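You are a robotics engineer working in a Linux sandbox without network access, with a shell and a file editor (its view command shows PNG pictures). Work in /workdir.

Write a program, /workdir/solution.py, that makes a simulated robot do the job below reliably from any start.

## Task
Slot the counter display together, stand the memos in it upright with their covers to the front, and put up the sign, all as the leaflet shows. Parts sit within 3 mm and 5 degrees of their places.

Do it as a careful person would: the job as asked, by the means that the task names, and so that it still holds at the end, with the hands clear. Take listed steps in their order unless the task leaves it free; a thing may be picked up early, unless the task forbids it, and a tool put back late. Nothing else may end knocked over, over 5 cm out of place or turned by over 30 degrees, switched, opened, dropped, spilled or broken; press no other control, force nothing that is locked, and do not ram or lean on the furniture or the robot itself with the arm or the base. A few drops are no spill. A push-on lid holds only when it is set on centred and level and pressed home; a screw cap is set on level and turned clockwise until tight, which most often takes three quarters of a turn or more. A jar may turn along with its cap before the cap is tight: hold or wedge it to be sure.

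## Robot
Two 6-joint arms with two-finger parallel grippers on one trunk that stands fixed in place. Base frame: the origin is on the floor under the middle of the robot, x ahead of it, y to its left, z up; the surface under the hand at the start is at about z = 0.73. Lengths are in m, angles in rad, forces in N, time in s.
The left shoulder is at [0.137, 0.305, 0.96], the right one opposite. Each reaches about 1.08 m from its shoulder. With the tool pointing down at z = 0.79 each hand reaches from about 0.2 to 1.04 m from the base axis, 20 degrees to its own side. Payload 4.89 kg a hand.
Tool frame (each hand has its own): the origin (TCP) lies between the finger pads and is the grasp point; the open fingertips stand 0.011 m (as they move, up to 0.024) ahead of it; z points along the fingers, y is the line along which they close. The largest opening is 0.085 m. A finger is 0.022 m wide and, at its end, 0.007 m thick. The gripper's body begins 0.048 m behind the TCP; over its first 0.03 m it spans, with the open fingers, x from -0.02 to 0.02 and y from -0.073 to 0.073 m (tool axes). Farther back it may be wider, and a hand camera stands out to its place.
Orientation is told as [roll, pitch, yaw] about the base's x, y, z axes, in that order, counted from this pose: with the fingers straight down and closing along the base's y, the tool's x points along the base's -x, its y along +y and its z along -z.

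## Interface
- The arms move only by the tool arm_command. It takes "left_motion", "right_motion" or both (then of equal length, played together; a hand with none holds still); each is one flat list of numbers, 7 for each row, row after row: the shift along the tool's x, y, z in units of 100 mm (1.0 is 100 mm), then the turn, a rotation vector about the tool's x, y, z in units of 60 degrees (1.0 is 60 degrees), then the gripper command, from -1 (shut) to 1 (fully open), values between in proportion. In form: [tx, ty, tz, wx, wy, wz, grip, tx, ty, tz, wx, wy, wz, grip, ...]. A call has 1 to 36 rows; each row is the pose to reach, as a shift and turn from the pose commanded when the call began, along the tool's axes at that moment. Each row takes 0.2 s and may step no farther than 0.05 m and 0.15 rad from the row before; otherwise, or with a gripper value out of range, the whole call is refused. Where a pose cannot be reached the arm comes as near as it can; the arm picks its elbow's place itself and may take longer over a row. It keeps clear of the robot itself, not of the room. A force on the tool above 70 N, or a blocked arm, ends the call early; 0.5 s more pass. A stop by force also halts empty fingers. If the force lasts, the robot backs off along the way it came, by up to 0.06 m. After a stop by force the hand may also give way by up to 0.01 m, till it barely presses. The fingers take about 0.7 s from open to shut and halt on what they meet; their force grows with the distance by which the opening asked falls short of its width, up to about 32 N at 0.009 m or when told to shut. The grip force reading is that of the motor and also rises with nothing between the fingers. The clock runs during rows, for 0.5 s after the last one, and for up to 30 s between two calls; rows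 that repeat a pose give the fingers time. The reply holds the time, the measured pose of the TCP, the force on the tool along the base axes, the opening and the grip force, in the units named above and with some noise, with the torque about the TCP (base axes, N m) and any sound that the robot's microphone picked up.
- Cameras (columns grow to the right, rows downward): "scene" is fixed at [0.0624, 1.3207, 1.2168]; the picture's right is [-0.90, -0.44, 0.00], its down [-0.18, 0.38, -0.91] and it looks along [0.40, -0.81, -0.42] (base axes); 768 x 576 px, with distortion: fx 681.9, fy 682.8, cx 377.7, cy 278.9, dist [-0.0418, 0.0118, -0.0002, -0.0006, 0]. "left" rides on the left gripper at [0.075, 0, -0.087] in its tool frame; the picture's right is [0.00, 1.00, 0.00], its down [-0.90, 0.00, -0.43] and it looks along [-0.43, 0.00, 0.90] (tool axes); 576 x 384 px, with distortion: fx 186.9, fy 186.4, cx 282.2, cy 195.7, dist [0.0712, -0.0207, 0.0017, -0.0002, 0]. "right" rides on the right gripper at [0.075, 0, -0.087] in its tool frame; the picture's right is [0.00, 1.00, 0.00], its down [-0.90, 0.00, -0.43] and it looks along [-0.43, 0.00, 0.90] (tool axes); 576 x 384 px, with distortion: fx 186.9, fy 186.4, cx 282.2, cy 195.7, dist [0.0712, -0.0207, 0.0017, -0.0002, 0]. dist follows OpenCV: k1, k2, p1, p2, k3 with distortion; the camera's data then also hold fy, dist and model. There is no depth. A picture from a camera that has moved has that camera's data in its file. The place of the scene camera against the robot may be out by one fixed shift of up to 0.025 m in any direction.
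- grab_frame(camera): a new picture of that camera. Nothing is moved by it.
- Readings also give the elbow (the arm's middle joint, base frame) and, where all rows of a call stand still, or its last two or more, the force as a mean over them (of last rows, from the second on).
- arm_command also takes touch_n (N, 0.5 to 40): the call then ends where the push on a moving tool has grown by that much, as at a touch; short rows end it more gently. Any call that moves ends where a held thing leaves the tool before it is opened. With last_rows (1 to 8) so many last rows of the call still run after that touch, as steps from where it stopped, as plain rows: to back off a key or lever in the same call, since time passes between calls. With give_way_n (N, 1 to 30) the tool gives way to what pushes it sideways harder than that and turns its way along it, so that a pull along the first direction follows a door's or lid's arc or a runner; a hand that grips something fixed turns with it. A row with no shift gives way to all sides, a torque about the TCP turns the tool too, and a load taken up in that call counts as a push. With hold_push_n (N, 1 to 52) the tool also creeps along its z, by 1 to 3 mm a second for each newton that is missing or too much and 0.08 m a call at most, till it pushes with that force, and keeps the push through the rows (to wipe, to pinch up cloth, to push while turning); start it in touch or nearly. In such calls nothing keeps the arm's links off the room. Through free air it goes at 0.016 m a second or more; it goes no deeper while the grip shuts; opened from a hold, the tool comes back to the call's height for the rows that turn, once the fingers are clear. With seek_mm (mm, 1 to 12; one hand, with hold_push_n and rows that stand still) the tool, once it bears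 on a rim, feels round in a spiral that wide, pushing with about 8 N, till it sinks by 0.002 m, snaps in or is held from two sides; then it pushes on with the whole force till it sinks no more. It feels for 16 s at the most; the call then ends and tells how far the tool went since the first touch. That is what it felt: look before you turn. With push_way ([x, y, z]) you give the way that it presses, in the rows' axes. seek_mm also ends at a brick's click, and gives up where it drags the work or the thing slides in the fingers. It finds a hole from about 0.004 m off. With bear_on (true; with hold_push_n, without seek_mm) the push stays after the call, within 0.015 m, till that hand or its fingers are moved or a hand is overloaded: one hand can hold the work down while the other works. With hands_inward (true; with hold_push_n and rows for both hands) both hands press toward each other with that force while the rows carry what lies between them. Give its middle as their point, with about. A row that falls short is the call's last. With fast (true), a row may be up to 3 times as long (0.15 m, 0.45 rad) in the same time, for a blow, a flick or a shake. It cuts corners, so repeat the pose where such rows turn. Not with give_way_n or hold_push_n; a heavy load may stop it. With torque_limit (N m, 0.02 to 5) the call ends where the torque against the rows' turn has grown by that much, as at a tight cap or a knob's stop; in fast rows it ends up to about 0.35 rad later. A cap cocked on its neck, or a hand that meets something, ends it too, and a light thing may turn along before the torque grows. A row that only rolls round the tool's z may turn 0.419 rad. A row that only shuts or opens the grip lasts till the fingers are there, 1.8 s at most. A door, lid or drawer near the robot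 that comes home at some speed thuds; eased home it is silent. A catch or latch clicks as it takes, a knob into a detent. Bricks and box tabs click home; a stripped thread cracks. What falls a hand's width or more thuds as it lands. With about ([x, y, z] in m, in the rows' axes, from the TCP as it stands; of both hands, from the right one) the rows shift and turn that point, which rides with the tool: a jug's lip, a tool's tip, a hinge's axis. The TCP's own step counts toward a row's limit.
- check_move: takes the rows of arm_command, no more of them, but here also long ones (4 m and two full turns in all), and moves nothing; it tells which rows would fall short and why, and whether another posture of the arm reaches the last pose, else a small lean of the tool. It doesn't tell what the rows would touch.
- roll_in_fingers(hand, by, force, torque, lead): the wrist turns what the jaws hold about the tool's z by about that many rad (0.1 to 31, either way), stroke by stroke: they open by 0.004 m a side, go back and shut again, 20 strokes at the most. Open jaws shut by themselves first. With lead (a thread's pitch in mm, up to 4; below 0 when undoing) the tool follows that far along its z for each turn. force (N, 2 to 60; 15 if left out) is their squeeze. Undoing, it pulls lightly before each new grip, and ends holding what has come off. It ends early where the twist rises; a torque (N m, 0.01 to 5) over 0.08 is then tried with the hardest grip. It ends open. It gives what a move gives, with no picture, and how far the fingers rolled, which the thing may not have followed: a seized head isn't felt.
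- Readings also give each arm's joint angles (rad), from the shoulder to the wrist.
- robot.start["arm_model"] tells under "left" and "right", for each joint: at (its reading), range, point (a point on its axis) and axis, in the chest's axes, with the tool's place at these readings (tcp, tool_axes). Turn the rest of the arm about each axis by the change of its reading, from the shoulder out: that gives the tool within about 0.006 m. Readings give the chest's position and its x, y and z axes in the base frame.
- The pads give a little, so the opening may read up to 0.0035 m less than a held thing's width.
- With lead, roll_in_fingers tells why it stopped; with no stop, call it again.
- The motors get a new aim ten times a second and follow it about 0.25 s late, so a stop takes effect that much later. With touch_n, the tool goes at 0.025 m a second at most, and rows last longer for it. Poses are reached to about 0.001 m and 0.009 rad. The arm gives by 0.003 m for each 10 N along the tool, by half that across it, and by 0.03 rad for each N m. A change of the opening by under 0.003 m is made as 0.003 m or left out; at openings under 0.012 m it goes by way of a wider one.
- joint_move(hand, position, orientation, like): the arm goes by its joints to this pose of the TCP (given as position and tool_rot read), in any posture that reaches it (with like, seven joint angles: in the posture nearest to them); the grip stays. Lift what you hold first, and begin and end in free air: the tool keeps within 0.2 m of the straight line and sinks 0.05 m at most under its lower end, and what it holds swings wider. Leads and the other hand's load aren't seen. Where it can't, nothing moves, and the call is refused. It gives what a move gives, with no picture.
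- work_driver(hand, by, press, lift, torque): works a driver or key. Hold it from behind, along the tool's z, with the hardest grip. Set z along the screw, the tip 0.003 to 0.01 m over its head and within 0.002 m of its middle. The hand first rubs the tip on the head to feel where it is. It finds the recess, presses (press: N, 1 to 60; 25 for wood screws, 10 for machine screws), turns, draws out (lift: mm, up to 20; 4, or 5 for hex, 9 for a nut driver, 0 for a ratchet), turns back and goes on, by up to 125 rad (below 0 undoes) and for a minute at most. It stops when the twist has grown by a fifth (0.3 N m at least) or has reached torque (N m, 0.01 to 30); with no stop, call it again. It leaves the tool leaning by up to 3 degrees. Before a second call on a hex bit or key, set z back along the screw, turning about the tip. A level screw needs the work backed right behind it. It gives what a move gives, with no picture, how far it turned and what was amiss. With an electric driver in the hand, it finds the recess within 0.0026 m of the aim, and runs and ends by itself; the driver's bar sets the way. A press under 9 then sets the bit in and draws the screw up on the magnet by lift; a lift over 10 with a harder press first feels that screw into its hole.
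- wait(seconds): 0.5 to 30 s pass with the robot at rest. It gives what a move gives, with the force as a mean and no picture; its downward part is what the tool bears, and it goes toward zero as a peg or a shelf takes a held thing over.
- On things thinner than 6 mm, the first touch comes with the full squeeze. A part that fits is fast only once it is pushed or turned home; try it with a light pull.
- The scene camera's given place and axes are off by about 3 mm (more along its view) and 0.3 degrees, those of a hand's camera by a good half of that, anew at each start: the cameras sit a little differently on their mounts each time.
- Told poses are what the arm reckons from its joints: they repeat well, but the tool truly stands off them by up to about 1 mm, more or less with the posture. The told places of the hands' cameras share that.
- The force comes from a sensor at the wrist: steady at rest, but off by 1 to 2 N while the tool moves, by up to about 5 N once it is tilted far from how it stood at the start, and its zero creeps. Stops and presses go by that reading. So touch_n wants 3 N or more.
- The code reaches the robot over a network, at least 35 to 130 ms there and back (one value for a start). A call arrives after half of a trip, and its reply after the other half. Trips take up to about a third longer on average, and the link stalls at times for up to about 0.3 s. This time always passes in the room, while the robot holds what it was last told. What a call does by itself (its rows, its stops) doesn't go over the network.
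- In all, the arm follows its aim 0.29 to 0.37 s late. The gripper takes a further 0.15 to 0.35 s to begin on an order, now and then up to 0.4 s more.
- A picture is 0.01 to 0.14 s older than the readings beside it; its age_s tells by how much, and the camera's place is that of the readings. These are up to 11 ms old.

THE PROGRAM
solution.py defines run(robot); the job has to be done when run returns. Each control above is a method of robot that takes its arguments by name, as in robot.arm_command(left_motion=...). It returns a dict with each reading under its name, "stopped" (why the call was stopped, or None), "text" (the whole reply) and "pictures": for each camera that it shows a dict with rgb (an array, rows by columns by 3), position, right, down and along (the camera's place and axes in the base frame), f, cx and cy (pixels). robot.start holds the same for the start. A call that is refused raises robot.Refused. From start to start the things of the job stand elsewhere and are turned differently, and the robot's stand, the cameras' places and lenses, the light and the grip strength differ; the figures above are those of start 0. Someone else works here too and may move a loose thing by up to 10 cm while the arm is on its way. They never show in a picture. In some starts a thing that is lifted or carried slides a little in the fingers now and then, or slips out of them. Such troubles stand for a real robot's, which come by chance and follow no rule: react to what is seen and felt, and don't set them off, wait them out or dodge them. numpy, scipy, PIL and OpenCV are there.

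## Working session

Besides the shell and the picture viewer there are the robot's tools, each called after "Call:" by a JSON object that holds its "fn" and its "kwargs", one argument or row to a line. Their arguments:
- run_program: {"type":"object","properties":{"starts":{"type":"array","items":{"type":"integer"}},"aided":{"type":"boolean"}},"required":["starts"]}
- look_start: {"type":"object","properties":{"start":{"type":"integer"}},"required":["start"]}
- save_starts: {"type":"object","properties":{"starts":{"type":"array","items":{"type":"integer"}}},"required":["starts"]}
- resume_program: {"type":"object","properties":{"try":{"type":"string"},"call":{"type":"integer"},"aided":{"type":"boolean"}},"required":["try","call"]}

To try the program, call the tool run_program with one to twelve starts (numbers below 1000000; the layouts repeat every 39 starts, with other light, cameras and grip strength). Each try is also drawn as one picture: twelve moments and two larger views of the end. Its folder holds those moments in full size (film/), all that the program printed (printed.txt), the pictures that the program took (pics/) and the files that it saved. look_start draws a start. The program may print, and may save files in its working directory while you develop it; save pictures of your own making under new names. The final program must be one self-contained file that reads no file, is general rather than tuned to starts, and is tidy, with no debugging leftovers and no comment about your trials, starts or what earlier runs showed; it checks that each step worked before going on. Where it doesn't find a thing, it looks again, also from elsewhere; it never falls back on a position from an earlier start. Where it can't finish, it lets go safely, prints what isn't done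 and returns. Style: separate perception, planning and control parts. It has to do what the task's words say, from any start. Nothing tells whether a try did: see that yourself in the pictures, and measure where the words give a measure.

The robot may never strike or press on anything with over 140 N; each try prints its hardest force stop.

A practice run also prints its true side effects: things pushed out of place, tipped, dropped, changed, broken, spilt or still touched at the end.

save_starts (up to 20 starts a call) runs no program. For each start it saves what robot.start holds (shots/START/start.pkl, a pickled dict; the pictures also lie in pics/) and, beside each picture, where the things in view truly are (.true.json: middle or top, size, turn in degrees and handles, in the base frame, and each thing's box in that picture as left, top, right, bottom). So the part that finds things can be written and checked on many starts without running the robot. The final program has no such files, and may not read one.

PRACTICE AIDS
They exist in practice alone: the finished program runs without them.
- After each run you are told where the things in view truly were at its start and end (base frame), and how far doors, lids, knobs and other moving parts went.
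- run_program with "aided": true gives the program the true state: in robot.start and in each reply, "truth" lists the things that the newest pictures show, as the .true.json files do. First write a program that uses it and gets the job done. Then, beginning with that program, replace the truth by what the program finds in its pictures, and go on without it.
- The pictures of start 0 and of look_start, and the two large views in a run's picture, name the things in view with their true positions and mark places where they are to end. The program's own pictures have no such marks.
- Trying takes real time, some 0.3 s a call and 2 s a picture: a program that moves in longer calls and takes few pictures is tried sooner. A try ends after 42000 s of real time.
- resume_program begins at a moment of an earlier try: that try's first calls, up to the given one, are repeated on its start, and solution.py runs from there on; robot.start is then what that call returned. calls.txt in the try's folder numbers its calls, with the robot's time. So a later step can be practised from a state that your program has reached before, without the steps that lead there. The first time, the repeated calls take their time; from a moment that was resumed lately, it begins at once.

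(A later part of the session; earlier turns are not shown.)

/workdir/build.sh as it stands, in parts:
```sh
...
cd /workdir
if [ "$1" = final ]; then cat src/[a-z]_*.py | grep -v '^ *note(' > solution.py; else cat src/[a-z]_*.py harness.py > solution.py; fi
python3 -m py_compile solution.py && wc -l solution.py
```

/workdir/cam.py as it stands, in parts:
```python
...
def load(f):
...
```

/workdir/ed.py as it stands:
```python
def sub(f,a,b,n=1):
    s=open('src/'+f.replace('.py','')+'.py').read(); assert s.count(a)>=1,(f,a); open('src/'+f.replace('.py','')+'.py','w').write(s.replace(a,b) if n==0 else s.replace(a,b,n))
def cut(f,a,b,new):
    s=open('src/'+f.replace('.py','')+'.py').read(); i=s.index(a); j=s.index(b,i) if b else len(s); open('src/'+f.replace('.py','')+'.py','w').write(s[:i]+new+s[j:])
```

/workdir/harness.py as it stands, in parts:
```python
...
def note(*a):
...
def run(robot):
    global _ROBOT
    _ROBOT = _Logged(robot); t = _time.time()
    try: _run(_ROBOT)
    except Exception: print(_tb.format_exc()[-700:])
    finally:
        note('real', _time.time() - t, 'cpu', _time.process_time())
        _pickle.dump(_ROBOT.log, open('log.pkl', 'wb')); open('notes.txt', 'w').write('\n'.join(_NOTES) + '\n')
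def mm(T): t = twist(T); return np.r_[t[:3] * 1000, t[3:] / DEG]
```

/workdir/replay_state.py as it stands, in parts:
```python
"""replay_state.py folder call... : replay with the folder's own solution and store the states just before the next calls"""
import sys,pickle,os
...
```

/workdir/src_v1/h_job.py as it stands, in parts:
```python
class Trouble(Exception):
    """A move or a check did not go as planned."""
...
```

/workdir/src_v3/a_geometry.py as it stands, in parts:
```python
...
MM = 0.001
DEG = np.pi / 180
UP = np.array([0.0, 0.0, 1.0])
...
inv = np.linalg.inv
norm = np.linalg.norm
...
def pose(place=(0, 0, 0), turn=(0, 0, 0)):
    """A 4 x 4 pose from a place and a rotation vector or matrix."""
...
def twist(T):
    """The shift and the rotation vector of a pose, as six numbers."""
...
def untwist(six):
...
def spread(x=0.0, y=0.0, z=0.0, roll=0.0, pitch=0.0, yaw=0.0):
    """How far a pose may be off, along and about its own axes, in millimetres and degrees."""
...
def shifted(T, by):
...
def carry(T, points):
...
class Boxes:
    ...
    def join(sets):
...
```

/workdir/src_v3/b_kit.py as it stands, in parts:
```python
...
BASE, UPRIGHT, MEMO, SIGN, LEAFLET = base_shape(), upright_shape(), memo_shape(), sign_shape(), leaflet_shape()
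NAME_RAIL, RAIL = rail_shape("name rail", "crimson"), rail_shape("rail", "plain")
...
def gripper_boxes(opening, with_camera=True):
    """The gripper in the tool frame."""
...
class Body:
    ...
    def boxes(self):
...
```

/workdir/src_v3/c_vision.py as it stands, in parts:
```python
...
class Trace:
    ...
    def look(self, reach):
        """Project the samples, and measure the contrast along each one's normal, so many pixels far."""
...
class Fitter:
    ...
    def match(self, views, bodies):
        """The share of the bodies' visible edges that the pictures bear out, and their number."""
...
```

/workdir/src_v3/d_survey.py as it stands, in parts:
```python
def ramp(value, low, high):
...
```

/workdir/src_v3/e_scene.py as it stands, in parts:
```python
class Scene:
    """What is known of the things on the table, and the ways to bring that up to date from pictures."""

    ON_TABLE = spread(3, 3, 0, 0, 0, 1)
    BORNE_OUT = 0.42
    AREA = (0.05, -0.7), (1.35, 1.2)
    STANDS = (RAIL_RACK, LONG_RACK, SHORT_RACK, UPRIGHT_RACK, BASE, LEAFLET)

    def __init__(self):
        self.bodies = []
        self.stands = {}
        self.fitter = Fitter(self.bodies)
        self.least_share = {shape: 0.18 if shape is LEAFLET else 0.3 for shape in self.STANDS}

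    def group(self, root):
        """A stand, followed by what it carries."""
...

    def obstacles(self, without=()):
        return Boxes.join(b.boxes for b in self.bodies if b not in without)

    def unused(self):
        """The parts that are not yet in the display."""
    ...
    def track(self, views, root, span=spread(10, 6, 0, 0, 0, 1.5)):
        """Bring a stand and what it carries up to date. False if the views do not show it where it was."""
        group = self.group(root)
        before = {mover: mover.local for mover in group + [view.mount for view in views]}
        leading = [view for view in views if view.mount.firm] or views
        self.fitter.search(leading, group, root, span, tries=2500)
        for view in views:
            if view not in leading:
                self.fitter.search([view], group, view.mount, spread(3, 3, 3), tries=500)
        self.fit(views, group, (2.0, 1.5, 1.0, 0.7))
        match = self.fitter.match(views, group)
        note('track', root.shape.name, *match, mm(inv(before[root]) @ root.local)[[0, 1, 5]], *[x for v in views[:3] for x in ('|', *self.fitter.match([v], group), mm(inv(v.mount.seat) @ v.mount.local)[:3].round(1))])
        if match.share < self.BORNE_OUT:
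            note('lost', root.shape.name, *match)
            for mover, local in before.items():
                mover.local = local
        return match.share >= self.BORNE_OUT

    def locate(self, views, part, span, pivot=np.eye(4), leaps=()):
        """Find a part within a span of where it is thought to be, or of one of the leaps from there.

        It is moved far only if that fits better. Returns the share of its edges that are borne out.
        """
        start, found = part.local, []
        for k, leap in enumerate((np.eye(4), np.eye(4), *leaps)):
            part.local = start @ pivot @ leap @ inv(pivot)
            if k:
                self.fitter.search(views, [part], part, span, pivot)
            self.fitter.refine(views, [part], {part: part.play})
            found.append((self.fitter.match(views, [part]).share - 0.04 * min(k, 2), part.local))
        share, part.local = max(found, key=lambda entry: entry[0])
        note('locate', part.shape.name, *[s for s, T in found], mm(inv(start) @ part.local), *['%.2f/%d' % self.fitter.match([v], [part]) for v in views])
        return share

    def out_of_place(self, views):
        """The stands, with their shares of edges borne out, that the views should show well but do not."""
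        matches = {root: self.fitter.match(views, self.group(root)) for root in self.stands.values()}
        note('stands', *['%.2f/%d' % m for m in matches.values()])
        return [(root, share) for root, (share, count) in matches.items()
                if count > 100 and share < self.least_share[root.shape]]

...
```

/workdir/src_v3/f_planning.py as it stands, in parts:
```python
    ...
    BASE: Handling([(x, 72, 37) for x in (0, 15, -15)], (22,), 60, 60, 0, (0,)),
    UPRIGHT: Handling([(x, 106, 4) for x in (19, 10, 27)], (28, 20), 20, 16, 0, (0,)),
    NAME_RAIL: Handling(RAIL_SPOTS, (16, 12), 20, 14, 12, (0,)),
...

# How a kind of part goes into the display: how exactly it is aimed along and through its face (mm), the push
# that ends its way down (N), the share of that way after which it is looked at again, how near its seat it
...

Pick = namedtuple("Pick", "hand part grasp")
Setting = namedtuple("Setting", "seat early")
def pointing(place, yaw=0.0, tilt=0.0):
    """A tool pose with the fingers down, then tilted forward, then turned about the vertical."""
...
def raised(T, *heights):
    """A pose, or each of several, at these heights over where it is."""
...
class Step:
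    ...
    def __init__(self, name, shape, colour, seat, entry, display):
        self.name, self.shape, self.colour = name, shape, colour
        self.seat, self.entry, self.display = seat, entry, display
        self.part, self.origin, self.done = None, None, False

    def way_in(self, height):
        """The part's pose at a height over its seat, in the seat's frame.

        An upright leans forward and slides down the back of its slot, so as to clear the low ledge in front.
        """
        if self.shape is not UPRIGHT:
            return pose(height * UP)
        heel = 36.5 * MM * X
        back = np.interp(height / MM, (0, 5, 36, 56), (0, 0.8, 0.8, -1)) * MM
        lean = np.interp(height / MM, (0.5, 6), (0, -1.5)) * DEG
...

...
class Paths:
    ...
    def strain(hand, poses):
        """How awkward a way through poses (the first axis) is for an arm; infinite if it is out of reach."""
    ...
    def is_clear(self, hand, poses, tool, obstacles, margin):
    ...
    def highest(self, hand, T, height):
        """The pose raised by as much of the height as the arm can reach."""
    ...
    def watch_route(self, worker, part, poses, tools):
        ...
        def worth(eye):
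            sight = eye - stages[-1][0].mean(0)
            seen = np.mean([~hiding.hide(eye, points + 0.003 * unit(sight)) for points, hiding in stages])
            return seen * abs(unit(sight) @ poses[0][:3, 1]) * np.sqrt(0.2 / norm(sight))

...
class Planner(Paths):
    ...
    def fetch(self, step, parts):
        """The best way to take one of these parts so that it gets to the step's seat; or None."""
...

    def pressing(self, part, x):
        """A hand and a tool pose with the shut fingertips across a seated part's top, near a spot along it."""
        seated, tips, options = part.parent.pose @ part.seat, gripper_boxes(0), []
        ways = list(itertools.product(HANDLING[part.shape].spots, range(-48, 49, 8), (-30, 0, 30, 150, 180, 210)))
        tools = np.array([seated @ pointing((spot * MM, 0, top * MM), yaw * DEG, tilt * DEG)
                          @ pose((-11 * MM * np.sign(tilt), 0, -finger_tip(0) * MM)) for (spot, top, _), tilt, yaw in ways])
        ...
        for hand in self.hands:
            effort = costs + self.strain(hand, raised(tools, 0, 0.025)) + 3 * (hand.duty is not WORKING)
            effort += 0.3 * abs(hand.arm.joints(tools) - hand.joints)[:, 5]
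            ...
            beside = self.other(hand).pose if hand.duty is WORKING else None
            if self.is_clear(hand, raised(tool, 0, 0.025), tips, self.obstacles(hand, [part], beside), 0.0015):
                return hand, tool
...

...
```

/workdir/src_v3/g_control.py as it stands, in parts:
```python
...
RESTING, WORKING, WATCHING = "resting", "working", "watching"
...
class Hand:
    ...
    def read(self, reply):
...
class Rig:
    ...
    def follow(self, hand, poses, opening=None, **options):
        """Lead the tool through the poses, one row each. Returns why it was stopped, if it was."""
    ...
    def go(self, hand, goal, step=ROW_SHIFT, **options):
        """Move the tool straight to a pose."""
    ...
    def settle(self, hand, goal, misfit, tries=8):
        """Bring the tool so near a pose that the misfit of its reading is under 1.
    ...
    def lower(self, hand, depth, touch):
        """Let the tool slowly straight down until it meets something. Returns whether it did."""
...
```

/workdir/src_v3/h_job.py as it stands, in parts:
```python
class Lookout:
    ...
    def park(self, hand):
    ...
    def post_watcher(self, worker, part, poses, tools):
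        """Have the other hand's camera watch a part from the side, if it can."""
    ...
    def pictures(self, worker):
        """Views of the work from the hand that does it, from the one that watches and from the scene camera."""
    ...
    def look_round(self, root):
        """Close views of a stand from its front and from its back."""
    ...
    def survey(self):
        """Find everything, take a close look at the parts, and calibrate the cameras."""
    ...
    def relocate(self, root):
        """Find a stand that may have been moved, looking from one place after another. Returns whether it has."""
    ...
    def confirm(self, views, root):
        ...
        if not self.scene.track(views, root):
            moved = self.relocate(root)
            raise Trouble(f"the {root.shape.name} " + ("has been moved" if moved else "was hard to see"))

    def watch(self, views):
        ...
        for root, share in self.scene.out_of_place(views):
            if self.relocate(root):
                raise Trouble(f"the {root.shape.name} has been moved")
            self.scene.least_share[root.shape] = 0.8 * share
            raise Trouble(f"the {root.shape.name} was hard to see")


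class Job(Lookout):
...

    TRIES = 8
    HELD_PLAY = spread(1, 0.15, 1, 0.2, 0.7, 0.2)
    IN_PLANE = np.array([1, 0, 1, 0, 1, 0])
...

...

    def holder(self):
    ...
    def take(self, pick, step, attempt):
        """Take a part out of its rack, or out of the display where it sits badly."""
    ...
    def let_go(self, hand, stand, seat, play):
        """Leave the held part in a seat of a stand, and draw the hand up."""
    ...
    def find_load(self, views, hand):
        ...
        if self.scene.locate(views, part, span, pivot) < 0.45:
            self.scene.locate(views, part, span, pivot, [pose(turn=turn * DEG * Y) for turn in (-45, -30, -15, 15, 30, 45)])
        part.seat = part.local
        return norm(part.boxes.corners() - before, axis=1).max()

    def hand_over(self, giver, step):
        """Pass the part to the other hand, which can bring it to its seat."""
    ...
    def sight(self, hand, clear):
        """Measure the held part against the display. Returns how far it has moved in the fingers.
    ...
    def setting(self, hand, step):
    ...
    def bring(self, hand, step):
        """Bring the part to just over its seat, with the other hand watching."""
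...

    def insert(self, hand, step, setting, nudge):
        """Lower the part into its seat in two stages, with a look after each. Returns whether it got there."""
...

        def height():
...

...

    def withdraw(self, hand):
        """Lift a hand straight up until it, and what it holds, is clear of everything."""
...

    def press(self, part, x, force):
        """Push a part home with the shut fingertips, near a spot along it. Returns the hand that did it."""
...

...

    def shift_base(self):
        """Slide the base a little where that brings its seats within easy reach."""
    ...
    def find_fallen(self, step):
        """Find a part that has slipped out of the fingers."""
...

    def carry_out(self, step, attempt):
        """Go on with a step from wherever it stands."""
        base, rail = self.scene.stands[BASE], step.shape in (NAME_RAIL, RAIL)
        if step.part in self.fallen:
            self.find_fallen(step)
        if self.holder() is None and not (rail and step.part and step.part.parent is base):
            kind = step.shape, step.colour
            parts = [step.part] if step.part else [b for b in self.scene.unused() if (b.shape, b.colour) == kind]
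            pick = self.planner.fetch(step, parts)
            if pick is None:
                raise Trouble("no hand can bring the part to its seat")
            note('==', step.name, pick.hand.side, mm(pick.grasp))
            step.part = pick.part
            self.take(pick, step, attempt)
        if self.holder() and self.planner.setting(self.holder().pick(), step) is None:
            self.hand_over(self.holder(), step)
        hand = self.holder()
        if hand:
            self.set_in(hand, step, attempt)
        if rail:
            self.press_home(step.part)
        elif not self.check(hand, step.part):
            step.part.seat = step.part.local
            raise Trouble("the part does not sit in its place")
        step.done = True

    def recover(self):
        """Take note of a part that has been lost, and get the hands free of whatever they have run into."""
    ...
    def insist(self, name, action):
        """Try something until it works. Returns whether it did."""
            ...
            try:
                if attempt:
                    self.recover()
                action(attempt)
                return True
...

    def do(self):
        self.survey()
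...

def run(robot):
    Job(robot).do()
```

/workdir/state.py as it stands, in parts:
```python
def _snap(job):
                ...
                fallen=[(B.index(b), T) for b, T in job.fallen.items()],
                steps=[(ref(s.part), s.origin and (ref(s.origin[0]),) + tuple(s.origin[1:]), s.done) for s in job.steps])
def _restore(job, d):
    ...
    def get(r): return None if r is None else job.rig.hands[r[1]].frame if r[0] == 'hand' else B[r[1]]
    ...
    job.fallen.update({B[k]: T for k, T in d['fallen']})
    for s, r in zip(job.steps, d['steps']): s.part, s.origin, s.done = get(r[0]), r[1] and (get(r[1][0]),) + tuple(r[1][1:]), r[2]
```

```bash
cd /workdir && python3 - <<'EOF'
from ed import *
sub('f_planning','for x in (19, 10, 27)]','for x in (10, 19, 27)]')
cut('f_planning','# How a kind of part goes into the display','Pick = namedtuple','''# How a kind of part goes into its seat. Heights are in millimetres over the seat.
#   slack: how exactly it is aimed, along and through its face    push: the force that ends its way down
#   halts: the heights at which it is looked at again             steer: the errors that are put right from there on
#   lifts: how often it is eased up a little when it sticks       engaged: the height under which it may be let go
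#   snug: whether it needs pressing home                          play, search: its play in the seat, and how far
#                                                                               round there it is looked for
Fit = namedtuple("Fit", "slack push halts steer lifts engaged snug play search")
UNSTEERED, ALONG_FACE = np.zeros(6), np.array([1, 0, 0, 0, 1, 0])
RAIL_FIT = Fit((0.5, 0.6), 9, (28, 14), UNSTEERED, 0, 37, True,
               spread(0.4, 0.4, 0.5, 1, 0.15, 0.1), spread(0, 0, 20, 0, 4, 0))
FITS = {
    UPRIGHT: Fit((0.7, 0.4), 13, (45, 22, 11), ALONG_FACE, 3, 4.5, True,
                 spread(0.4, 0.3, 0.5, 0.5, 0.3, 0.3), spread(6, 0, 12, 0, 7, 0)),
    NAME_RAIL: RAIL_FIT,
    RAIL: RAIL_FIT,
    MEMO: Fit((0.6, 0.9), 4, (28,), ALONG_FACE, 0, 2.5, False,
              spread(1, 2, 0.5, 2, 0.3, 1), spread(0, 4, 12, 5, 5, 0)),
    SIGN: Fit((0.5, 0.5), 9, (26,), UNSTEERED, 0, 26, True,
              spread(0.4, 0.4, 1, 1, 1, 3), spread(0, 0, 20, 3, 3, 0)),
}

''')
sub('f_planning','(0, 5, 36, 56), (0, 0.8, 0.8, -1))','(0, 5, 40, 58), (0, 1, 1, -1))')
sub('f_planning','self.part, self.origin, self.done = None, None, False','self.part, self.origin, self.home, self.done = None, None, seat, False')
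sub('f_planning','''        """A hand and a tool pose with the shut fingertips across a seated part's top, near a spot along it."""
        seated, tips, options = part.parent.pose @ part.seat, gripper_boxes(0), []''','''        """A hand and a tool pose with the shut fingertips across a part's top, near a spot along it, to go so deep."""
        tips, options = gripper_boxes(0), []''')
sub('f_planning','def pressing(self, part, x):','def pressing(self, part, x, depth):')
sub('f_planning','np.array([seated @ pointing(','np.array([part.pose @ pointing(')
sub('f_planning','self.strain(hand, raised(tools, 0, 0.025)) + 3','self.strain(hand, raised(tools, -depth, 0.02)) + 3')
sub('f_planning','self.is_clear(hand, raised(tool, 0, 0.025), tips','self.is_clear(hand, raised(tool, -depth, 0, 0.02), tips')

# scene
sub('e_scene','''        self.least_share = {shape: 0.18 if shape is LEAFLET else 0.3 for shape in self.STANDS}
''','''        self.least_share = {shape: 0.18 if shape is LEAFLET else 0.3 for shape in self.STANDS}
        self.good_share = dict.fromkeys(self.STANDS, 0.42)
''')
sub('e_scene','''    BORNE_OUT = 0.42
''','')
sub('e_scene','''    def obstacles(self, without=()):''','''    def borne_out(self, views, root):
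        """How well the views show a stand with what it carries, leaving out the white rails, which glare hides."""
        return self.fitter.match(views, [b for b in self.group(root) if b.shape is not RAIL])

    def obstacles(self, without=()):''')
sub('e_scene','''        match = self.fitter.match(views, group)
''','''        match = self.borne_out(views, root)
''')
sub('e_scene','if match.share < self.BORNE_OUT:','if match.share < self.good_share[root.shape]:')
sub('e_scene','return match.share >= self.BORNE_OUT','return match.share >= self.good_share[root.shape]')
sub('e_scene','{root: self.fitter.match(views, self.group(root)) for','{root: self.borne_out(views, root) for')
sub('e_scene','''or of one of the leaps from there.
''','''or of one of the other poses given.
''')
sub('e_scene','pivot=np.eye(4), leaps=()):','pivot=np.eye(4), others=()):')
sub('e_scene','''        for k, leap in enumerate((np.eye(4), np.eye(4), *leaps)):
            part.local = start @ pivot @ leap @ inv(pivot)
''','''        for k, part.local in enumerate((start, start, *others)):
''')

# job
sub('h_job','''            moved = self.relocate(root)
            raise Trouble(f"the {root.shape.name} " + ("has been moved" if moved else "was hard to see"))
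''','''            if self.relocate(root):
                raise Trouble(f"the {root.shape.name} has been moved")
            self.scene.good_share[root.shape] *= 0.8
            raise Trouble(f"the {root.shape.name} was hard to see")
''')
sub('h_job','    TRIES = 8\n','    TRIES = 10\n    PRESSES = (14, 14, 14, 18, 18, 22, 26, 30)\n')
sub('h_job','''            self.scene.locate(views, part, span, pivot, [pose(turn=turn * DEG * Y) for turn in (-45, -30, -15, 15, 30, 45)])
''','''            turns = [pivot @ pose(turn=turn * DEG * Y) @ inv(pivot) for turn in (-45, -30, -15, 15, 30, 45)]
            self.scene.locate(views, part, span, pivot, part.local @ turns)
''')
cut('h_job','    def insert(self','    def withdraw(self','''    def height(self, step):
        """How high the step's part stands over its seat."""
        return (inv(self.scene.stands[BASE].pose @ step.home) @ step.part.pose)[2, 3]

    def aim(self, hand, step, nudge):
        """Set the held part exactly over the mouth of its seat, or a nudge beside it."""
        part, slack = hand.load, np.array(FITS[step.shape].slack) * MM
        points = part.shape.boxes.corners() * (1, 0, 0.5)
        aimed = self.scene.stands[BASE].pose @ step.home @ pose((*(1.5 * slack * nudge), 0)) @ step.way_in(step.entry + 0.004)
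        self.rig.settle(hand, aimed @ inv(part.local),
                        lambda tool: (abs(carry(inv(aimed) @ tool @ part.local, points) - points)[:, :2] / slack).max())
        note('aimed', nudge, mm(inv(aimed) @ part.pose))

    def slide(self, hand, step, goal):
        """Move the held part along its way in to a height, and look. Returns whether it went as it should."""
        fit, start, seat = FITS[step.shape], self.height(step), self.scene.stands[BASE].pose @ step.home
        planned = seat @ step.way_in(start)
        error = twist(inv(planned) @ hand.load.pose) * fit.steer * (start < step.entry - 0.01)
        way = np.linspace(start, goal, int(abs(start - goal) / 0.0015) + 2)[1:]
        shares = ramp(abs(way - start), 0, min(0.004, abs(goal - start)))
        met = self.rig.follow(hand, [seat @ step.way_in(h) @ untwist(-share * error) @ inv(planned) @ hand.aim
                                     for h, share in zip(way, shares)], touch_n=fit.push)
        moved = self.sight(hand, clear=False)
        note('slid', bool(met), goal * 1000, mm(inv(self.scene.stands[BASE].pose @ step.home) @ hand.load.pose), hand.force, moved * 1000)
        return moved < 0.003 and self.height(step) < start - 0.0015

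    def insert(self, hand, step, early):
        """Lower the part into its seat from halt to halt. Returns whether it got far enough to be let go."""
        fit = FITS[step.shape]
        goals = [halt * MM for halt in fit.halts if halt * MM > early + 0.004] + [early or -0.004]

        def descend():
            for goal in goals:
                while self.height(step) > max(goal + 0.003, 0.0012):
                    if not self.slide(hand, step, goal):
                        return

        descend()
        for _ in range(fit.lifts):
            if fit.engaged * MM < self.height(step) < step.entry - 0.01:
                self.slide(hand, step, self.height(step) + 0.014)
                descend()
        return self.height(step) < fit.engaged * MM

''')
cut('h_job','    def press(self','    def shift_base(self','''    def misfit(self, step):
        """How far each corner of the step's part is from its place, in the seat's axes."""
        corners = step.shape.boxes.corners()
        return carry(inv(step.home) @ step.part.local, corners) - corners

    def press(self, step, force):
        """Push the part down with the shut fingertips, at its higher end if it has one. Returns the hand that did it."""
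        part, rig = step.part, self.rig
        slope = (inv(step.home) @ part.local)[2, 0]
        x = 0.019 if part.shape is UPRIGHT else 0.09 * np.clip(slope / 0.012, -1, 1) * (part.shape is not SIGN)
        depth = np.clip(self.height(step) + slope * x, 0, 0.014)
        found = self.planner.pressing(part, x, depth)
        if found is None:
            raise Trouble("there is no room to press the part home")
        hand, tool = found
        hand.asked = 0
        (self.move if hand.duty is WORKING else self.travel)(hand, shifted(tool, 0.02 * UP))
        rig.settle(hand, shifted(tool, 0.008 * UP), lambda now: norm((now - tool)[:2, 3]) / 0.001)
        met = rig.lower(hand, 0.01 + depth + force * 0.0003, force)
        note('pressed', hand.side, force, (inv(part.pose) @ tool)[:3, 3] * 1000, met, (hand.pose - tool)[2, 3] * 1000, hand.force)
        rig.go(hand, self.planner.highest(hand, tool, 0.02), 0.015)
        return hand

    def inspect(self, views, step):
        """Find the step's part in the display, in or over its seat. Returns whether it is to be seen there."""
        part = step.part
        share = self.scene.locate(views, part, FITS[part.shape].search, pose(part.shape.boxes.corners().mean(0)), [step.home])
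        part.seat = part.local
        note('sits', part.shape.name, share, self.misfit(step).mean(0) * 1000, self.misfit(step)[:, 2].max() * 1000, mm(inv(step.home) @ part.local)[3:])
        return share > 0.35

    def sits_well(self, step, height=0.002):
        misfit, turn = self.misfit(step), twist(inv(step.home) @ step.part.local)[3:]
        return misfit[:, 2].max() < height and norm(misfit.mean(0)) < 0.003 and norm(turn) < 4 * DEG

    def set_in(self, hand, step, attempt):
        """Put the held part in its seat."""
        base = self.scene.stands[BASE]
        self.bring(hand, step)
        for nudge in self.NUDGES[3 * (attempt % 3):][:3]:
            self.sight(hand, clear=True)
            step.home, early = self.setting(hand, step)
            self.aim(hand, step, nudge)
            if self.insert(hand, step, early):
                self.let_go(hand, base, inv(base.pose) @ step.part.pose, FITS[step.shape].play)
                return
            self.withdraw(hand)
        raise Trouble("the part does not go in")

    def finish(self, hand, step):
        """Look at the part in the display, and press it down for as long as it stands too high."""
        part, fit, before = step.part, FITS[step.shape], np.inf
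        for force in (*self.PRESSES, None):
            self.post_watcher(hand, part, part.pose[None], hand.pose[None])
            views = self.pictures(hand)
            self.scene.track(views, part.parent)
            if not self.inspect(views, step):
                raise Trouble("the part is not to be seen in its place")
            unmoved, before = self.height(step) > before - 0.0005, self.height(step)
            if self.sits_well(step, 0.0009 if fit.snug and not unmoved else 0.002):
                part.seat = step.home
                return
            if not (force and fit.snug and before < (fit.engaged + 1) * MM):
                break
            hand = self.press(step, force)
        step.stuck = True
        raise Trouble("the part does not sit in its place")

''')
cut('h_job','    def carry_out(self','    def recover(self','''    def carry_out(self, step, attempt):
        """Go on with a step from wherever it stands."""
        if step.part in self.fallen:
            self.find_fallen(step)
        placed = step.part and step.part.parent is self.scene.stands[BASE] and not step.stuck
        if self.holder() is None and not placed:
            kind = step.shape, step.colour
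            parts = [step.part] if step.part else [b for b in self.scene.unused() if (b.shape, b.colour) == kind]
            pick = self.planner.fetch(step, parts)
            if pick is None:
                raise Trouble("no hand can bring the part to its seat")
            note('==', step.name, pick.hand.side, mm(pick.grasp))
            step.part = pick.part
            self.take(pick, step, attempt)
            step.stuck = False
        if self.holder() and self.planner.setting(self.holder().pick(), step) is None:
            self.hand_over(self.holder(), step)
        hand = self.holder() or next((hand for hand in self.rig.hands if hand.duty is WORKING), self.rig.hands[0])
        if hand.load:
            self.set_in(hand, step, attempt)
        self.finish(hand, step)
        step.done = True

''')
sub('f_planning','self.part, self.origin, self.home, self.done = None, None, seat, False','self.part, self.origin, self.home = None, None, seat\n        self.stuck = self.done = False')
cut('h_job','    def do(self):','def run(robot)','''    def assemble(self):
        for step in self.steps:
            if not step.done and not self.insist(step.name, lambda attempt: self.carry_out(step, attempt)):
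                break
        base = self.scene.stands[BASE]
        views = self.look_round(base) + [self.rig.look()]
        self.scene.track(views, base)
        for step in self.steps:
            if step.done: self.inspect(views, step)
        for hand in self.rig.hands:
            self.park(hand)
        left = [step.name for step in self.steps if not step.done]
        print("Not done: " + ", ".join(left) if left else "The display is complete.")

    def do(self):
        self.survey()
        self.insist("base", lambda attempt: self.shift_base())
        self.assemble()


''')
sub('h_job','''                if attempt:
                    self.recover()
''','''                note('STATE', _keep(self))
                if attempt:
                    self.recover()
''')
sub('f_planning','np.sqrt(0.2 / norm(sight))','0.2 / norm(sight)')
s=open('state.py').read()
s=s.replace("tuple(s.origin[1:]), s.done) for s in job.steps])","tuple(s.origin[1:]), s.done, getattr(s, 'home', s.seat), getattr(s, 'stuck', False)) for s in job.steps])")
s=s.replace("    for s, r in zip(job.steps, d['steps']): s.part, s.origin, s.done = get(r[0]), r[1] and (get(r[1][0]),) + tuple(r[1][1:]), r[2]\n","    for s, r in zip(job.steps, d['steps']): s.part, s.origin, s.done, s.home, s.stuck = get(r[0]), r[1] and (get(r[1][0]),) + tuple(r[1][1:]), r[2], *(r[3:] or (s.seat, False))\n_STATES = {}\ndef _keep(job): _STATES[len(_ROBOT.log) - 1] = _snap(job); return ''\n")
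open('state.py','w').write(s)
s=open('harness.py').read()
s=s.replace("_pickle.dump(_ROBOT.log, open('log.pkl', 'wb'));","_pickle.dump(_ROBOT.log, open('log.pkl', 'wb')); _pickle.dump(_STATES, open('states.pkl', 'wb'));")
s=s.replace("print(_tb.format_exc()[-700:])","print(_tb.format_exc()[-300:]); note(_tb.format_exc())")
open('harness.py','w').write(s)
s=open('build.sh').read().replace('src/[a-z]_*.py harness.py','src/[a-z]_*.py state.py harness.py'); open('build.sh','w').write(s)
EOF
grep -n "setting\b" src/h_job.py | head -20; ./build.sh
```

```text
251:    def setting(self, hand, step):
252:        setting = self.planner.setting(hand.pick(), step)
253:        if setting is None:
255:        return setting
260:        seat = base.pose @ self.setting(hand, step).seat
266:        over = base.pose @ self.setting(hand, step).seat @ step.way_in(step.entry + 0.006)
362:            step.home, early = self.setting(hand, step)
433:        if self.holder() and self.planner.setting(self.holder().pick(), step) is None:
2071 solution.py
```

Call:
{"fn": "run_program", "kwargs": {
  "starts": [156,158,160,167,159,168,157,163]
}}

```text
start 156: the program ran to its end; ended at 2807 s after 1863 calls; force stops 0; side effects: none; picture: runs/015_start156/film.png
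truly, at the start (base frame, m): display base middle [0.534, 0.547, 0.766], turned 69.0 degrees; slotted upright middle [0.337, 0.634, 0.789], turned -92.0 degrees; slotted upright middle [0.336, 0.595, 0.789], turned -92.0 degrees; slotted upright middle [0.334, 0.555, 0.789], turned -92.0 degrees; slotted upright middle [0.332, 0.515, 0.789], turned -92.0 degrees; name rail middle [0.496, 0.813, 0.756], turned -18.0 degrees; slotted rail middle [0.507, 0.847, 0.756], turned -18.0 degrees; slotted rail middle [0.518, 0.881, 0.756], turned -18.0 degrees; slotted rail middle [0.529, 0.916, 0.756], turned -18.0 degrees; pocket memo middle [0.476, 0.274, 0.799], turned -99.0 degrees; pocket memo middle [0.352, 0.132, 0.799], turned -72.0 degrees; pocket memo middle [0.393, 0.287, 0.799], turned -99.0 degrees; pocket memo middle [0.432, 0.157, 0.799], turned -72.0 degrees; pocket memo middle [0.352, 0.293, 0.799], turned -99.0 degrees; pocket memo middle [0.518, 0.267, 0.799], turned -99.0 degrees; pocket memo middle [0.392, 0.144, 0.799], turned -72.0 degrees
truly, at the end (base frame, m): display base middle [0.534, 0.547, 0.766], turned 69.0 degrees; slotted upright middle [0.488, 0.424, 0.787], turned 69.0 degrees; slotted upright middle [0.519, 0.506, 0.787], turned 69.0 degrees; slotted upright middle [0.581, 0.671, 0.787], turned 69.0 degrees; slotted upright middle [0.55, 0.589, 0.787], turned 69.0 degrees; slotted rail middle [0.526, 0.551, 0.822], turned 69.0 degrees; slotted rail middle [0.508, 0.558, 0.822], turned 69.0 degrees; slotted rail middle [0.544, 0.544, 0.792], turned 69.0 degrees; pocket memo middle [0.533, 0.547, 0.835], turned 69.0 degrees; pocket memo middle [0.566, 0.628, 0.835], turned 70.0 degrees; pocket memo middle [0.486, 0.471, 0.865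], turned 69.0 degrees; pocket memo middle [0.583, 0.622, 0.805], turned 70.0 degrees; pocket memo middle [0.504, 0.464, 0.835], turned 69.0 degrees; pocket memo middle [0.517, 0.553, 0.865], turned 70.0 degrees; pocket memo middle [0.547, 0.636, 0.865], turned 69.0 degrees; flag sign middle [0.599, 0.717, 0.805], turned 69.0 degrees
sign: the part does not sit in its place
sign: the part does not sit in its place
sign: the part does not sit in its place
sign: the part does not sit in its place
sign: the part does not sit in its place
sign: the part does not sit in its place
sign: the part does not sit in its place
sign: the part does not sit in its place
sign: the part does not sit in its place
sign: the part does not sit in its place
Not done: sign

start 158: the program ran to its end; ended at 2848 s after 1852 calls; force stops 0; side effects: none; picture: runs/015_start158/film.png
truly, at the start (base frame, m): display base middle [0.488, 0.553, 0.766], turned -78.0 degrees; slotted upright middle [0.331, 0.611, 0.789], turned -81.0 degrees; slotted upright middle [0.337, 0.571, 0.789], turned -81.0 degrees; slotted upright middle [0.343, 0.532, 0.789], turned -81.0 degrees; slotted upright middle [0.349, 0.492, 0.789], turned -81.0 degrees; name rail middle [0.513, 0.817, 0.756], turned 24.0 degrees; slotted rail middle [0.498, 0.85, 0.756], turned 24.0 degrees; slotted rail middle [0.483, 0.883, 0.756], turned 24.0 degrees; slotted rail middle [0.468, 0.916, 0.756], turned 24.0 degrees; pocket memo middle [0.56, 0.312, 0.799], turned -96.0 degrees; pocket memo middle [0.452, 0.075, 0.799], turned -63.0 degrees; pocket memo middle [0.476, 0.321, 0.799], turned -96.0 degrees; pocket memo middle [0.527, 0.113, 0.799], turned -63.0 degrees; pocket memo middle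 [0.434, 0.326, 0.799], turned -96.0 degrees; pocket memo middle [0.601, 0.308, 0.799], turned -96.0 degrees; pocket memo middle [0.49, 0.094, 0.799], turned -63.0 degrees
truly, at the end (base frame, m): display base middle [0.489, 0.553, 0.766], turned -78.0 degrees; slotted upright middle [0.461, 0.681, 0.787], turned -78.0 degrees; slotted upright middle [0.498, 0.51, 0.787], turned -78.0 degrees; slotted upright middle [0.516, 0.424, 0.787], turned -78.0 degrees; slotted upright middle [0.479, 0.596, 0.787], turned -78.0 degrees; name rail middle [0.461, 0.547, 0.762], turned -78.0 degrees; slotted rail middle [0.498, 0.554, 0.822], turned -78.0 degrees; slotted rail middle [0.517, 0.558, 0.822], turned -78.0 degrees; slotted rail middle [0.479, 0.55, 0.792], turned -78.0 degrees; pocket memo middle [0.452, 0.636, 0.805], turned -78.0 degrees; pocket memo middle [0.506, 0.466, 0.835], turned -77.0 degrees; pocket memo middle [0.489, 0.644, 0.865], turned -78.0 degrees; pocket memo middle [0.489, 0.462, 0.805], turned -78.0 degrees; pocket memo middle [0.471, 0.639, 0.835], turned -77.0 degrees; pocket memo middle [0.506, 0.557, 0.865], turned -77.0 degrees; pocket memo middle [0.525, 0.47, 0.865], turned -77.0 degrees
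sign: the part does not sit in its place
sign: the part does not sit in its place
sign: the part does not sit in its place
sign: the part does not sit in its place
sign: the part does not sit in its place
sign: the part does not sit in its place
sign: the part does not sit in its place
sign: the part does not sit in its place
sign: the part does not sit in its place
sign: the part does not sit in its place
Not done: sign

start 160: the program ran to its end; ended at 618 s after 380 calls; force stops 0; side effects: none; picture: runs/015_start160/film.png
truly, at the start (base frame, m): display base middle [0.563, 0.521, 0.766], turned 93.0 degrees; slotted upright middle [0.339, 0.683, 0.789], turned -72.0 degrees; slotted upright middle [0.351, 0.645, 0.789], turned -72.0 degrees; slotted upright middle [0.363, 0.607, 0.789], turned -72.0 degrees; slotted upright middle [0.376, 0.569, 0.789], turned -72.0 degrees; name rail middle [0.44, 0.784, 0.756], turned -4.0 degrees; slotted rail middle [0.443, 0.819, 0.756], turned -4.0 degrees; slotted rail middle [0.446, 0.855, 0.756], turned -4.0 degrees; slotted rail middle [0.448, 0.891, 0.756], turned -4.0 degrees; pocket memo middle [0.464, 0.282, 0.799], turned -85.0 degrees; pocket memo middle [0.325, 0.146, 0.799], turned -88.0 degrees; pocket memo middle [0.38, 0.274, 0.799], turned -85.0 degrees; pocket memo middle [0.409, 0.149, 0.799], turned -88.0 degrees; pocket memo middle [0.338, 0.27, 0.799], turned -85.0 degrees; pocket memo middle [0.505, 0.286, 0.799], turned -85.0 degrees; pocket memo middle [0.367, 0.147, 0.799], turned -88.0 degrees
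truly, at the end (base frame, m): display base middle [0.563, 0.521, 0.766], turned 93.0 degrees; slotted upright middle [0.569, 0.389, 0.787], turned 94.0 degrees; slotted upright middle [0.561, 0.565, 0.787], turned 93.0 degrees; slotted upright middle [0.556, 0.653, 0.787], turned 93.0 degrees; slotted upright middle [0.565, 0.477, 0.787], turned 93.0 degrees; name rail middle [0.44, 0.762, 0.756], turned -3.0 degrees; slotted rail middle [0.441, 0.798, 0.756], turned -3.0 degrees; slotted rail middle [0.444, 0.834, 0.756], turned -3.0 degrees; slotted rail middle [0.446, 0.87, 0.756], turned -3.0 degrees; pocket memo middle [0.464, 0.282, 0.799], turned -85.0 degrees; pocket memo middle [0.325, 0.146, 0.799], turned -88.0 degrees; pocket memo middle [0.38, 0.274, 0.799], turned -85.0 degrees; pocket memo middle [0.409, 0.149, 0.799], turned -88.0 degrees; pocket memo middle [0.338, 0.27, 0.799], turned -85.0 degrees; pocket memo middle [0.505, 0.286, 0.799], turned -85.0 degrees; pocket memo middle [0.367, 0.147, 0.799], turned -88.0 degrees
name rail: the rail rack came along
name rail: the rail rack came along
name rail: the rail rack came along
name rail: the rail rack came along
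name rail: the rail rack came along
name rail: the rail rack came along
name rail: the rail rack came along
name rail: the rail rack came along
name rail: the rail rack came along
name rail: the rail rack came along
Not done: name rail, rail 1, rail 2, rail 3, orange memo of row 1, teal memo of row 1, purple memo of row 1, orange memo of row 2, teal memo of row 2, purple memo of row 2, orange memo of row 3, teal memo of row 3, purple memo of row 3, sign

start 167: the program ran to its end; ended at 1468 s after 1178 calls; force stops 0; side effects: w show memo4 is still touched; picture: runs/015_start167/film.png
truly, at the start (base frame, m): display base middle [0.485, 0.506, 0.766], turned -74.0 degrees; slotted upright middle [0.339, 0.519, 0.789], turned -102.0 degrees; slotted upright middle [0.331, 0.479, 0.789], turned -102.0 degrees; slotted upright middle [0.323, 0.44, 0.789], turned -102.0 degrees; slotted upright middle [0.315, 0.401, 0.789], turned -102.0 degrees; name rail middle [0.573, 0.763, 0.756], turned 25.0 degrees; slotted rail middle [0.558, 0.795, 0.756], turned 25.0 degrees; slotted rail middle [0.543, 0.828, 0.756], turned 25.0 degrees; slotted rail middle [0.528, 0.861, 0.756], turned 25.0 degrees; pocket memo middle [0.418, 0.245, 0.799], turned -76.0 degrees; pocket memo middle [0.382, 0.099, 0.799], turned -94.0 degrees; pocket memo middle [0.337, 0.225, 0.799], turned -76.0 degrees; pocket memo middle [0.465, 0.093, 0.799], turned -94.0 degrees; pocket memo middle [0.296, 0.215, 0.799], turned -76.0 degrees; pocket memo middle [0.459, 0.255, 0.799], turned -76.0 degrees; pocket memo middle [0.423, 0.096, 0.799], turned -94.0 degrees
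truly, at the end (base frame, m): display base middle [0.489, 0.503, 0.766], turned -73.0 degrees; slotted upright middle [0.451, 0.629, 0.787], turned -73.0 degrees; slotted upright middle [0.502, 0.461, 0.787], turned -73.0 degrees; slotted upright middle [0.527, 0.377, 0.787], turned -73.0 degrees; slotted upright middle [0.476, 0.545, 0.787], turned -73.0 degrees; name rail middle [0.462, 0.495, 0.762], turned -73.0 degrees; slotted rail middle [0.498, 0.505, 0.822], turned -73.0 degrees; slotted rail middle [0.516, 0.511, 0.822], turned -73.0 degrees; slotted rail middle [0.48, 0.5, 0.792], turned -73.0 degrees; pocket memo middle [0.446, 0.582, 0.805], turned -73.0 degrees; pocket memo middle [0.382, 0.099, 0.799], turned -94.0 degrees; pocket memo middle [0.337, 0.225, 0.799], turned -76.0 degrees; pocket memo middle [0.465, 0.093, 0.799], turned -94.0 degrees; pocket memo middle [0.469, 0.497, 0.881], turned 107.0 degrees; pocket memo middle [0.459, 0.255, 0.799], turned -76.0 degrees; pocket memo middle [0.423, 0.096, 0.799], turned -94.0 degrees
teal memo of row 1: the part does not go in
teal memo of row 1: the part does not go in
teal memo of row 1: the part does not go in
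teal memo of row 1: the part does not go in
teal memo of row 1: the part does not go in
teal memo of row 1: the part does not go in
teal memo of row 1: the part does not go in
teal memo of row 1: the part does not go in
teal memo of row 1: the part does not sit in its place
teal memo of row 1: there is no free way for the arm
52, in move
    self.take_route(hand, self.planner.route(hand, goal), WORKING)
    ~~~~~~~~~~~~~~~^^^^^^^^^^^^^^^^^^^^^^^^^^^^^^^^^^^^^^^^^^^^^^^
  File "solution.py", line 1545, in take_route
    raise Trouble("there is no free way for the arm")
<run_path>.Trouble: there is no free way for the arm

start 159: the program ran to its end; ended at 2604 s after 1686 calls; force stops 0; side effects: none; picture: runs/015_start159/film.png
truly, at the start (base frame, m): display base middle [0.774, 0.092, 0.766], turned -152.0 degrees; slotted upright middle [0.725, 0.265, 0.789], turned -142.0 degrees; slotted upright middle [0.693, 0.24, 0.789], turned -142.0 degrees; slotted upright middle [0.662, 0.215, 0.789], turned -142.0 degrees; slotted upright middle [0.631, 0.19, 0.789], turned -142.0 degrees; name rail middle [1.047, 0.223, 0.756], turned -25.0 degrees; slotted rail middle [1.062, 0.256, 0.756], turned -25.0 degrees; slotted rail middle [1.077, 0.288, 0.756], turned -25.0 degrees; slotted rail middle [1.092, 0.321, 0.756], turned -25.0 degrees; pocket memo middle [0.6, -0.059, 0.799], turned -132.0 degrees; pocket memo middle [0.402, -0.044, 0.799], turned -135.0 degrees; pocket memo middle [0.537, -0.003, 0.799], turned -132.0 degrees; pocket memo middle [0.461, -0.104, 0.799], turned -135.0 degrees; pocket memo middle [0.506, 0.025, 0.799], turned -132.0 degrees; pocket memo middle [0.631, -0.087, 0.799], turned -132.0 degrees; pocket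 memo middle [0.431, -0.074, 0.799], turned -135.0 degrees
truly, at the end (base frame, m): display base middle [0.775, 0.092, 0.766], turned -152.0 degrees; slotted upright middle [0.891, 0.154, 0.787], turned -152.0 degrees; slotted upright middle [0.736, 0.071, 0.787], turned -151.0 degrees; slotted upright middle [0.658, 0.03, 0.787], turned -152.0 degrees; slotted upright middle [0.813, 0.112, 0.787], turned -152.0 degrees; name rail middle [0.761, 0.117, 0.762], turned -152.0 degrees; slotted rail middle [0.779, 0.083, 0.822], turned 28.0 degrees; slotted rail middle [0.788, 0.066, 0.822], turned 28.0 degrees; slotted rail middle [0.77, 0.1, 0.792], turned 28.0 degrees; pocket memo middle [0.843, 0.151, 0.805], turned -152.0 degrees; pocket memo middle [0.774, 0.092, 0.835], turned -152.0 degrees; pocket memo middle [0.696, 0.05, 0.835], turned -152.0 degrees; pocket memo middle [0.861, 0.115, 0.865], turned -152.0 degrees; pocket memo middle [0.765, 0.107, 0.805], turned -152.0 degrees; pocket memo middle [0.688, 0.066, 0.805], turned -152.0 degrees; pocket memo middle [0.852, 0.132, 0.835], turned -152.0 degrees
orange memo of row 1: the rail rack was hard to see
sign: the part does not sit in its place
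sign: the part does not sit in its place
sign: the part does not sit in its place
sign: the rail rack was hard to see
sign: the part does not sit in its place
sign: the part does not sit in its place
sign: the part does not sit in its place
sign: the part does not sit in its place
sign: the part does not sit in its place
sign: the part does not sit in its place
Not done: sign

start 168: the program ran to its end; ended at 520 s after 320 calls; force stops 0; side effects: none; picture: runs/015_start168/film.png
truly, at the start (base frame, m): display base middle [0.817, -0.131, 0.766], turned -126.0 degrees; slotted upright middle [0.713, 0.023, 0.789], turned -120.0 degrees; slotted upright middle [0.693, -0.011, 0.789], turned -120.0 degrees; slotted upright middle [0.673, -0.046, 0.789], turned -120.0 degrees; slotted upright middle [0.654, -0.081, 0.789], turned -120.0 degrees; name rail middle [0.959, 0.105, 0.756], turned -34.0 degrees; slotted rail middle [0.979, 0.134, 0.756], turned -34.0 degrees; slotted rail middle [0.999, 0.164, 0.756], turned -34.0 degrees; slotted rail middle [1.02, 0.194, 0.756], turned -34.0 degrees; pocket memo middle [0.631, -0.309, 0.799], turned -144.0 degrees; pocket memo middle [0.522, -0.355, 0.799], turned -173.0 degrees; pocket memo middle [0.582, -0.241, 0.799], turned -144.0 degrees; pocket memo middle [0.533, -0.438, 0.799], turned -173.0 degrees; pocket memo middle [0.557, -0.207, 0.799], turned -144.0 degrees; pocket memo middle [0.655, -0.343, 0.799], turned -144.0 degrees; pocket memo middle [0.528, -0.397, 0.799], turned -173.0 degrees
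truly, at the end (base frame, m): display base middle [0.783, -0.113, 0.766], turned -103.0 degrees; slotted upright middle [0.812, 0.016, 0.787], turned -103.0 degrees; slotted upright middle [0.774, -0.156, 0.787], turned -103.0 degrees; slotted upright middle [0.754, -0.241, 0.787], turned -103.0 degrees; slotted upright middle [0.793, -0.07, 0.787], turned -103.0 degrees; name rail middle [0.755, -0.106, 0.762], turned -103.0 degrees; slotted rail middle [0.979, 0.134, 0.756], turned -34.0 degrees; slotted rail middle [0.999, 0.164, 0.756], turned -34.0 degrees; slotted rail middle [1.02, 0.194, 0.756], turned -34.0 degrees; pocket memo middle [0.631, -0.309, 0.799], turned -144.0 degrees; pocket memo middle [0.522, -0.355, 0.799], turned -173.0 degrees; pocket memo middle [0.582, -0.241, 0.799], turned -144.0 degrees; pocket memo middle [0.533, -0.438, 0.799], turned -173.0 degrees; pocket memo middle [0.557, -0.207, 0.799], turned -144.0 degrees; pocket memo middle [0.655, -0.343, 0.799], turned -144.0 degrees; pocket memo middle [0.528, -0.397, 0.799], turned -173.0 degrees
rail 1: there is no free way for the arm
rail 1: there is no free way for the arm
rail 1: there is no free way for the arm
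rail 1: there is no free way for the arm
rail 1: there is no free way for the arm
rail 1: there is no free way for the arm
rail 1: there is no free way for the arm
rail 1: there is no free way for the arm
rail 1: there is no free way for the arm
rail 1: there is no free way for the arm
self.planner.route(hand, self.planner.rest(hand)), RESTING)
    ~~~~~~~~~~~~~~~^^^^^^^^^^^^^^^^^^^^^^^^^^^^^^^^^^^^^^^^^^^^^^^^^^^^^^^^^^^^^^^^^^
  File "solution.py", line 1545, in take_route
    raise Trouble("there is no free way for the arm")
<run_path>.Trouble: there is no free way for the arm

start 157: the program ran to its end; ended at 3338 s after 1810 calls; force stops 0; side effects: none; picture: runs/015_start157/film.png
truly, at the start (base frame, m): display base middle [0.832, -0.041, 0.766], turned 53.0 degrees; slotted upright middle [0.777, 0.08, 0.789], turned -153.0 degrees; slotted upright middle [0.741, 0.061, 0.789], turned -153.0 degrees; slotted upright middle [0.706, 0.043, 0.789], turned -153.0 degrees; slotted upright middle [0.67, 0.025, 0.789], turned -153.0 degrees; name rail middle [0.926, 0.202, 0.756], turned -50.0 degrees; slotted rail middle [0.954, 0.225, 0.756], turned -50.0 degrees; slotted rail middle [0.981, 0.248, 0.756], turned -50.0 degrees; slotted rail middle [1.009, 0.271, 0.756], turned -50.0 degrees; pocket memo middle [0.593, -0.221, 0.799], turned -136.0 degrees; pocket memo middle [0.479, -0.313, 0.799], turned -110.0 degrees; pocket memo middle [0.534, -0.161, 0.799], turned -136.0 degrees; pocket memo middle [0.557, -0.343, 0.799], turned -110.0 degrees; pocket memo middle [0.505, -0.131, 0.799], turned -136.0 degrees; pocket memo middle [0.623, -0.25, 0.799], turned -136.0 degrees; pocket memo middle [0.518, -0.328, 0.799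], turned -110.0 degrees
truly, at the end (base frame, m): display base middle [0.794, -0.059, 0.766], turned 53.0 degrees; slotted upright middle [0.715, -0.164, 0.787], turned 53.0 degrees; slotted upright middle [0.821, -0.024, 0.787], turned 52.0 degrees; slotted upright middle [0.874, 0.046, 0.787], turned 52.0 degrees; slotted upright middle [0.768, -0.094, 0.787], turned 52.0 degrees; name rail middle [0.817, -0.076, 0.762], turned 53.0 degrees; slotted rail middle [0.802, -0.065, 0.792], turned 53.0 degrees; slotted rail middle [0.787, -0.053, 0.822], turned 53.0 degrees; slotted rail middle [0.772, -0.042, 0.822], turned 53.0 degrees; pocket memo middle [0.755, -0.14, 0.805], turned 53.0 degrees; pocket memo middle [0.795, -0.06, 0.835], turned 53.0 degrees; pocket memo middle [0.848, 0.011, 0.835], turned 53.0 degrees; pocket memo middle [0.726, -0.117, 0.865], turned 53.0 degrees; pocket memo middle [0.81, -0.071, 0.805], turned 53.0 degrees; pocket memo middle [0.861, 0.0, 0.805], turned 53.0 degrees; pocket memo middle [0.742, -0.13, 0.835], turned 53.0 degrees
name rail: the name rail has left the fingers
rail 2: the rail rack was hard to see
rail 2: the rail rack was hard to see
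rail 2: the upright rack was hard to see
rail 3: the rail rack was hard to see
rail 3: the rail rack has been moved
rail 3: the part does not sit in its place
sign: the part does not sit in its place
sign: the part does not sit in its place
sign: there is no free way for the arm
sign: the part does not sit in its place
sign: the part does not sit in its place
sign: the part does not sit in its place
sign: the part does not sit in its place
sign: the part does not sit in its place
sign: the part does not sit in its place
sign: the part does not sit in its place
Not done: sign

start 163: the program ran to its end; ended at 2965 s after 1855 calls; force stops 0; side effects: none; picture: runs/015_start163/film.png
truly, at the start (base frame, m): display base middle [0.827, -0.062, 0.766], turned -134.0 degrees; slotted upright middle [0.786, 0.094, 0.789], turned -159.0 degrees; slotted upright middle [0.749, 0.08, 0.789], turned -159.0 degrees; slotted upright middle [0.711, 0.065, 0.789], turned -159.0 degrees; slotted upright middle [0.674, 0.051, 0.789], turned -159.0 degrees; name rail middle [0.979, 0.16, 0.756], turned -68.0 degrees; slotted rail middle [1.013, 0.173, 0.756], turned -68.0 degrees; slotted rail middle [1.046, 0.186, 0.756], turned -68.0 degrees; slotted rail middle [1.079, 0.2, 0.756], turned -68.0 degrees; pocket memo middle [0.587, -0.175, 0.799], turned -123.0 degrees; pocket memo middle [0.386, -0.242, 0.799], turned -128.0 degrees; pocket memo middle [0.517, -0.129, 0.799], turned -123.0 degrees; pocket memo middle [0.452, -0.295, 0.799], turned -128.0 degrees; pocket memo middle [0.482, -0.106, 0.799], turned -123.0 degrees; pocket memo middle [0.622, -0.198, 0.799], turned -123.0 degrees; pocket memo middle [0.419, -0.269, 0.799], turned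 -128.0 degrees
truly, at the end (base frame, m): display base middle [0.827, -0.062, 0.766], turned -134.0 degrees; slotted upright middle [0.919, 0.032, 0.787], turned -134.0 degrees; slotted upright middle [0.858, -0.031, 0.787], turned -134.0 degrees; slotted upright middle [0.797, -0.094, 0.787], turned -134.0 degrees; slotted upright middle [0.735, -0.157, 0.787], turned -135.0 degrees; name rail middle [0.807, -0.042, 0.762], turned -134.0 degrees; slotted rail middle [0.821, -0.056, 0.792], turned 46.0 degrees; slotted rail middle [0.834, -0.069, 0.822], turned 46.0 degrees; slotted rail middle [0.848, -0.083, 0.822], turned -134.0 degrees; pocket memo middle [0.875, 0.013, 0.805], turned -134.0 degrees; pocket memo middle [0.841, -0.075, 0.865], turned -134.0 degrees; pocket memo middle [0.765, -0.126, 0.835], turned -134.0 degrees; pocket memo middle [0.888, 0.0, 0.835], turned -134.0 degrees; pocket memo middle [0.813, -0.049, 0.805], turned -134.0 degrees; pocket memo middle [0.753, -0.112, 0.805], turned -134.0 degrees; pocket memo middle [0.902, -0.013, 0.865], turned -134.0 degrees
rail 1: the rail rack was hard to see
rail 2: the rail rack was hard to see
sign: the part does not sit in its place
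sign: the part does not sit in its place
sign: the part does not sit in its place
sign: the part does not sit in its place
sign: the part does not sit in its place
sign: the part does not sit in its place
sign: the part does not sit in its place
sign: the part does not sit in its place
sign: the part does not sit in its place
sign: the part does not sit in its place
Not done: sign
```

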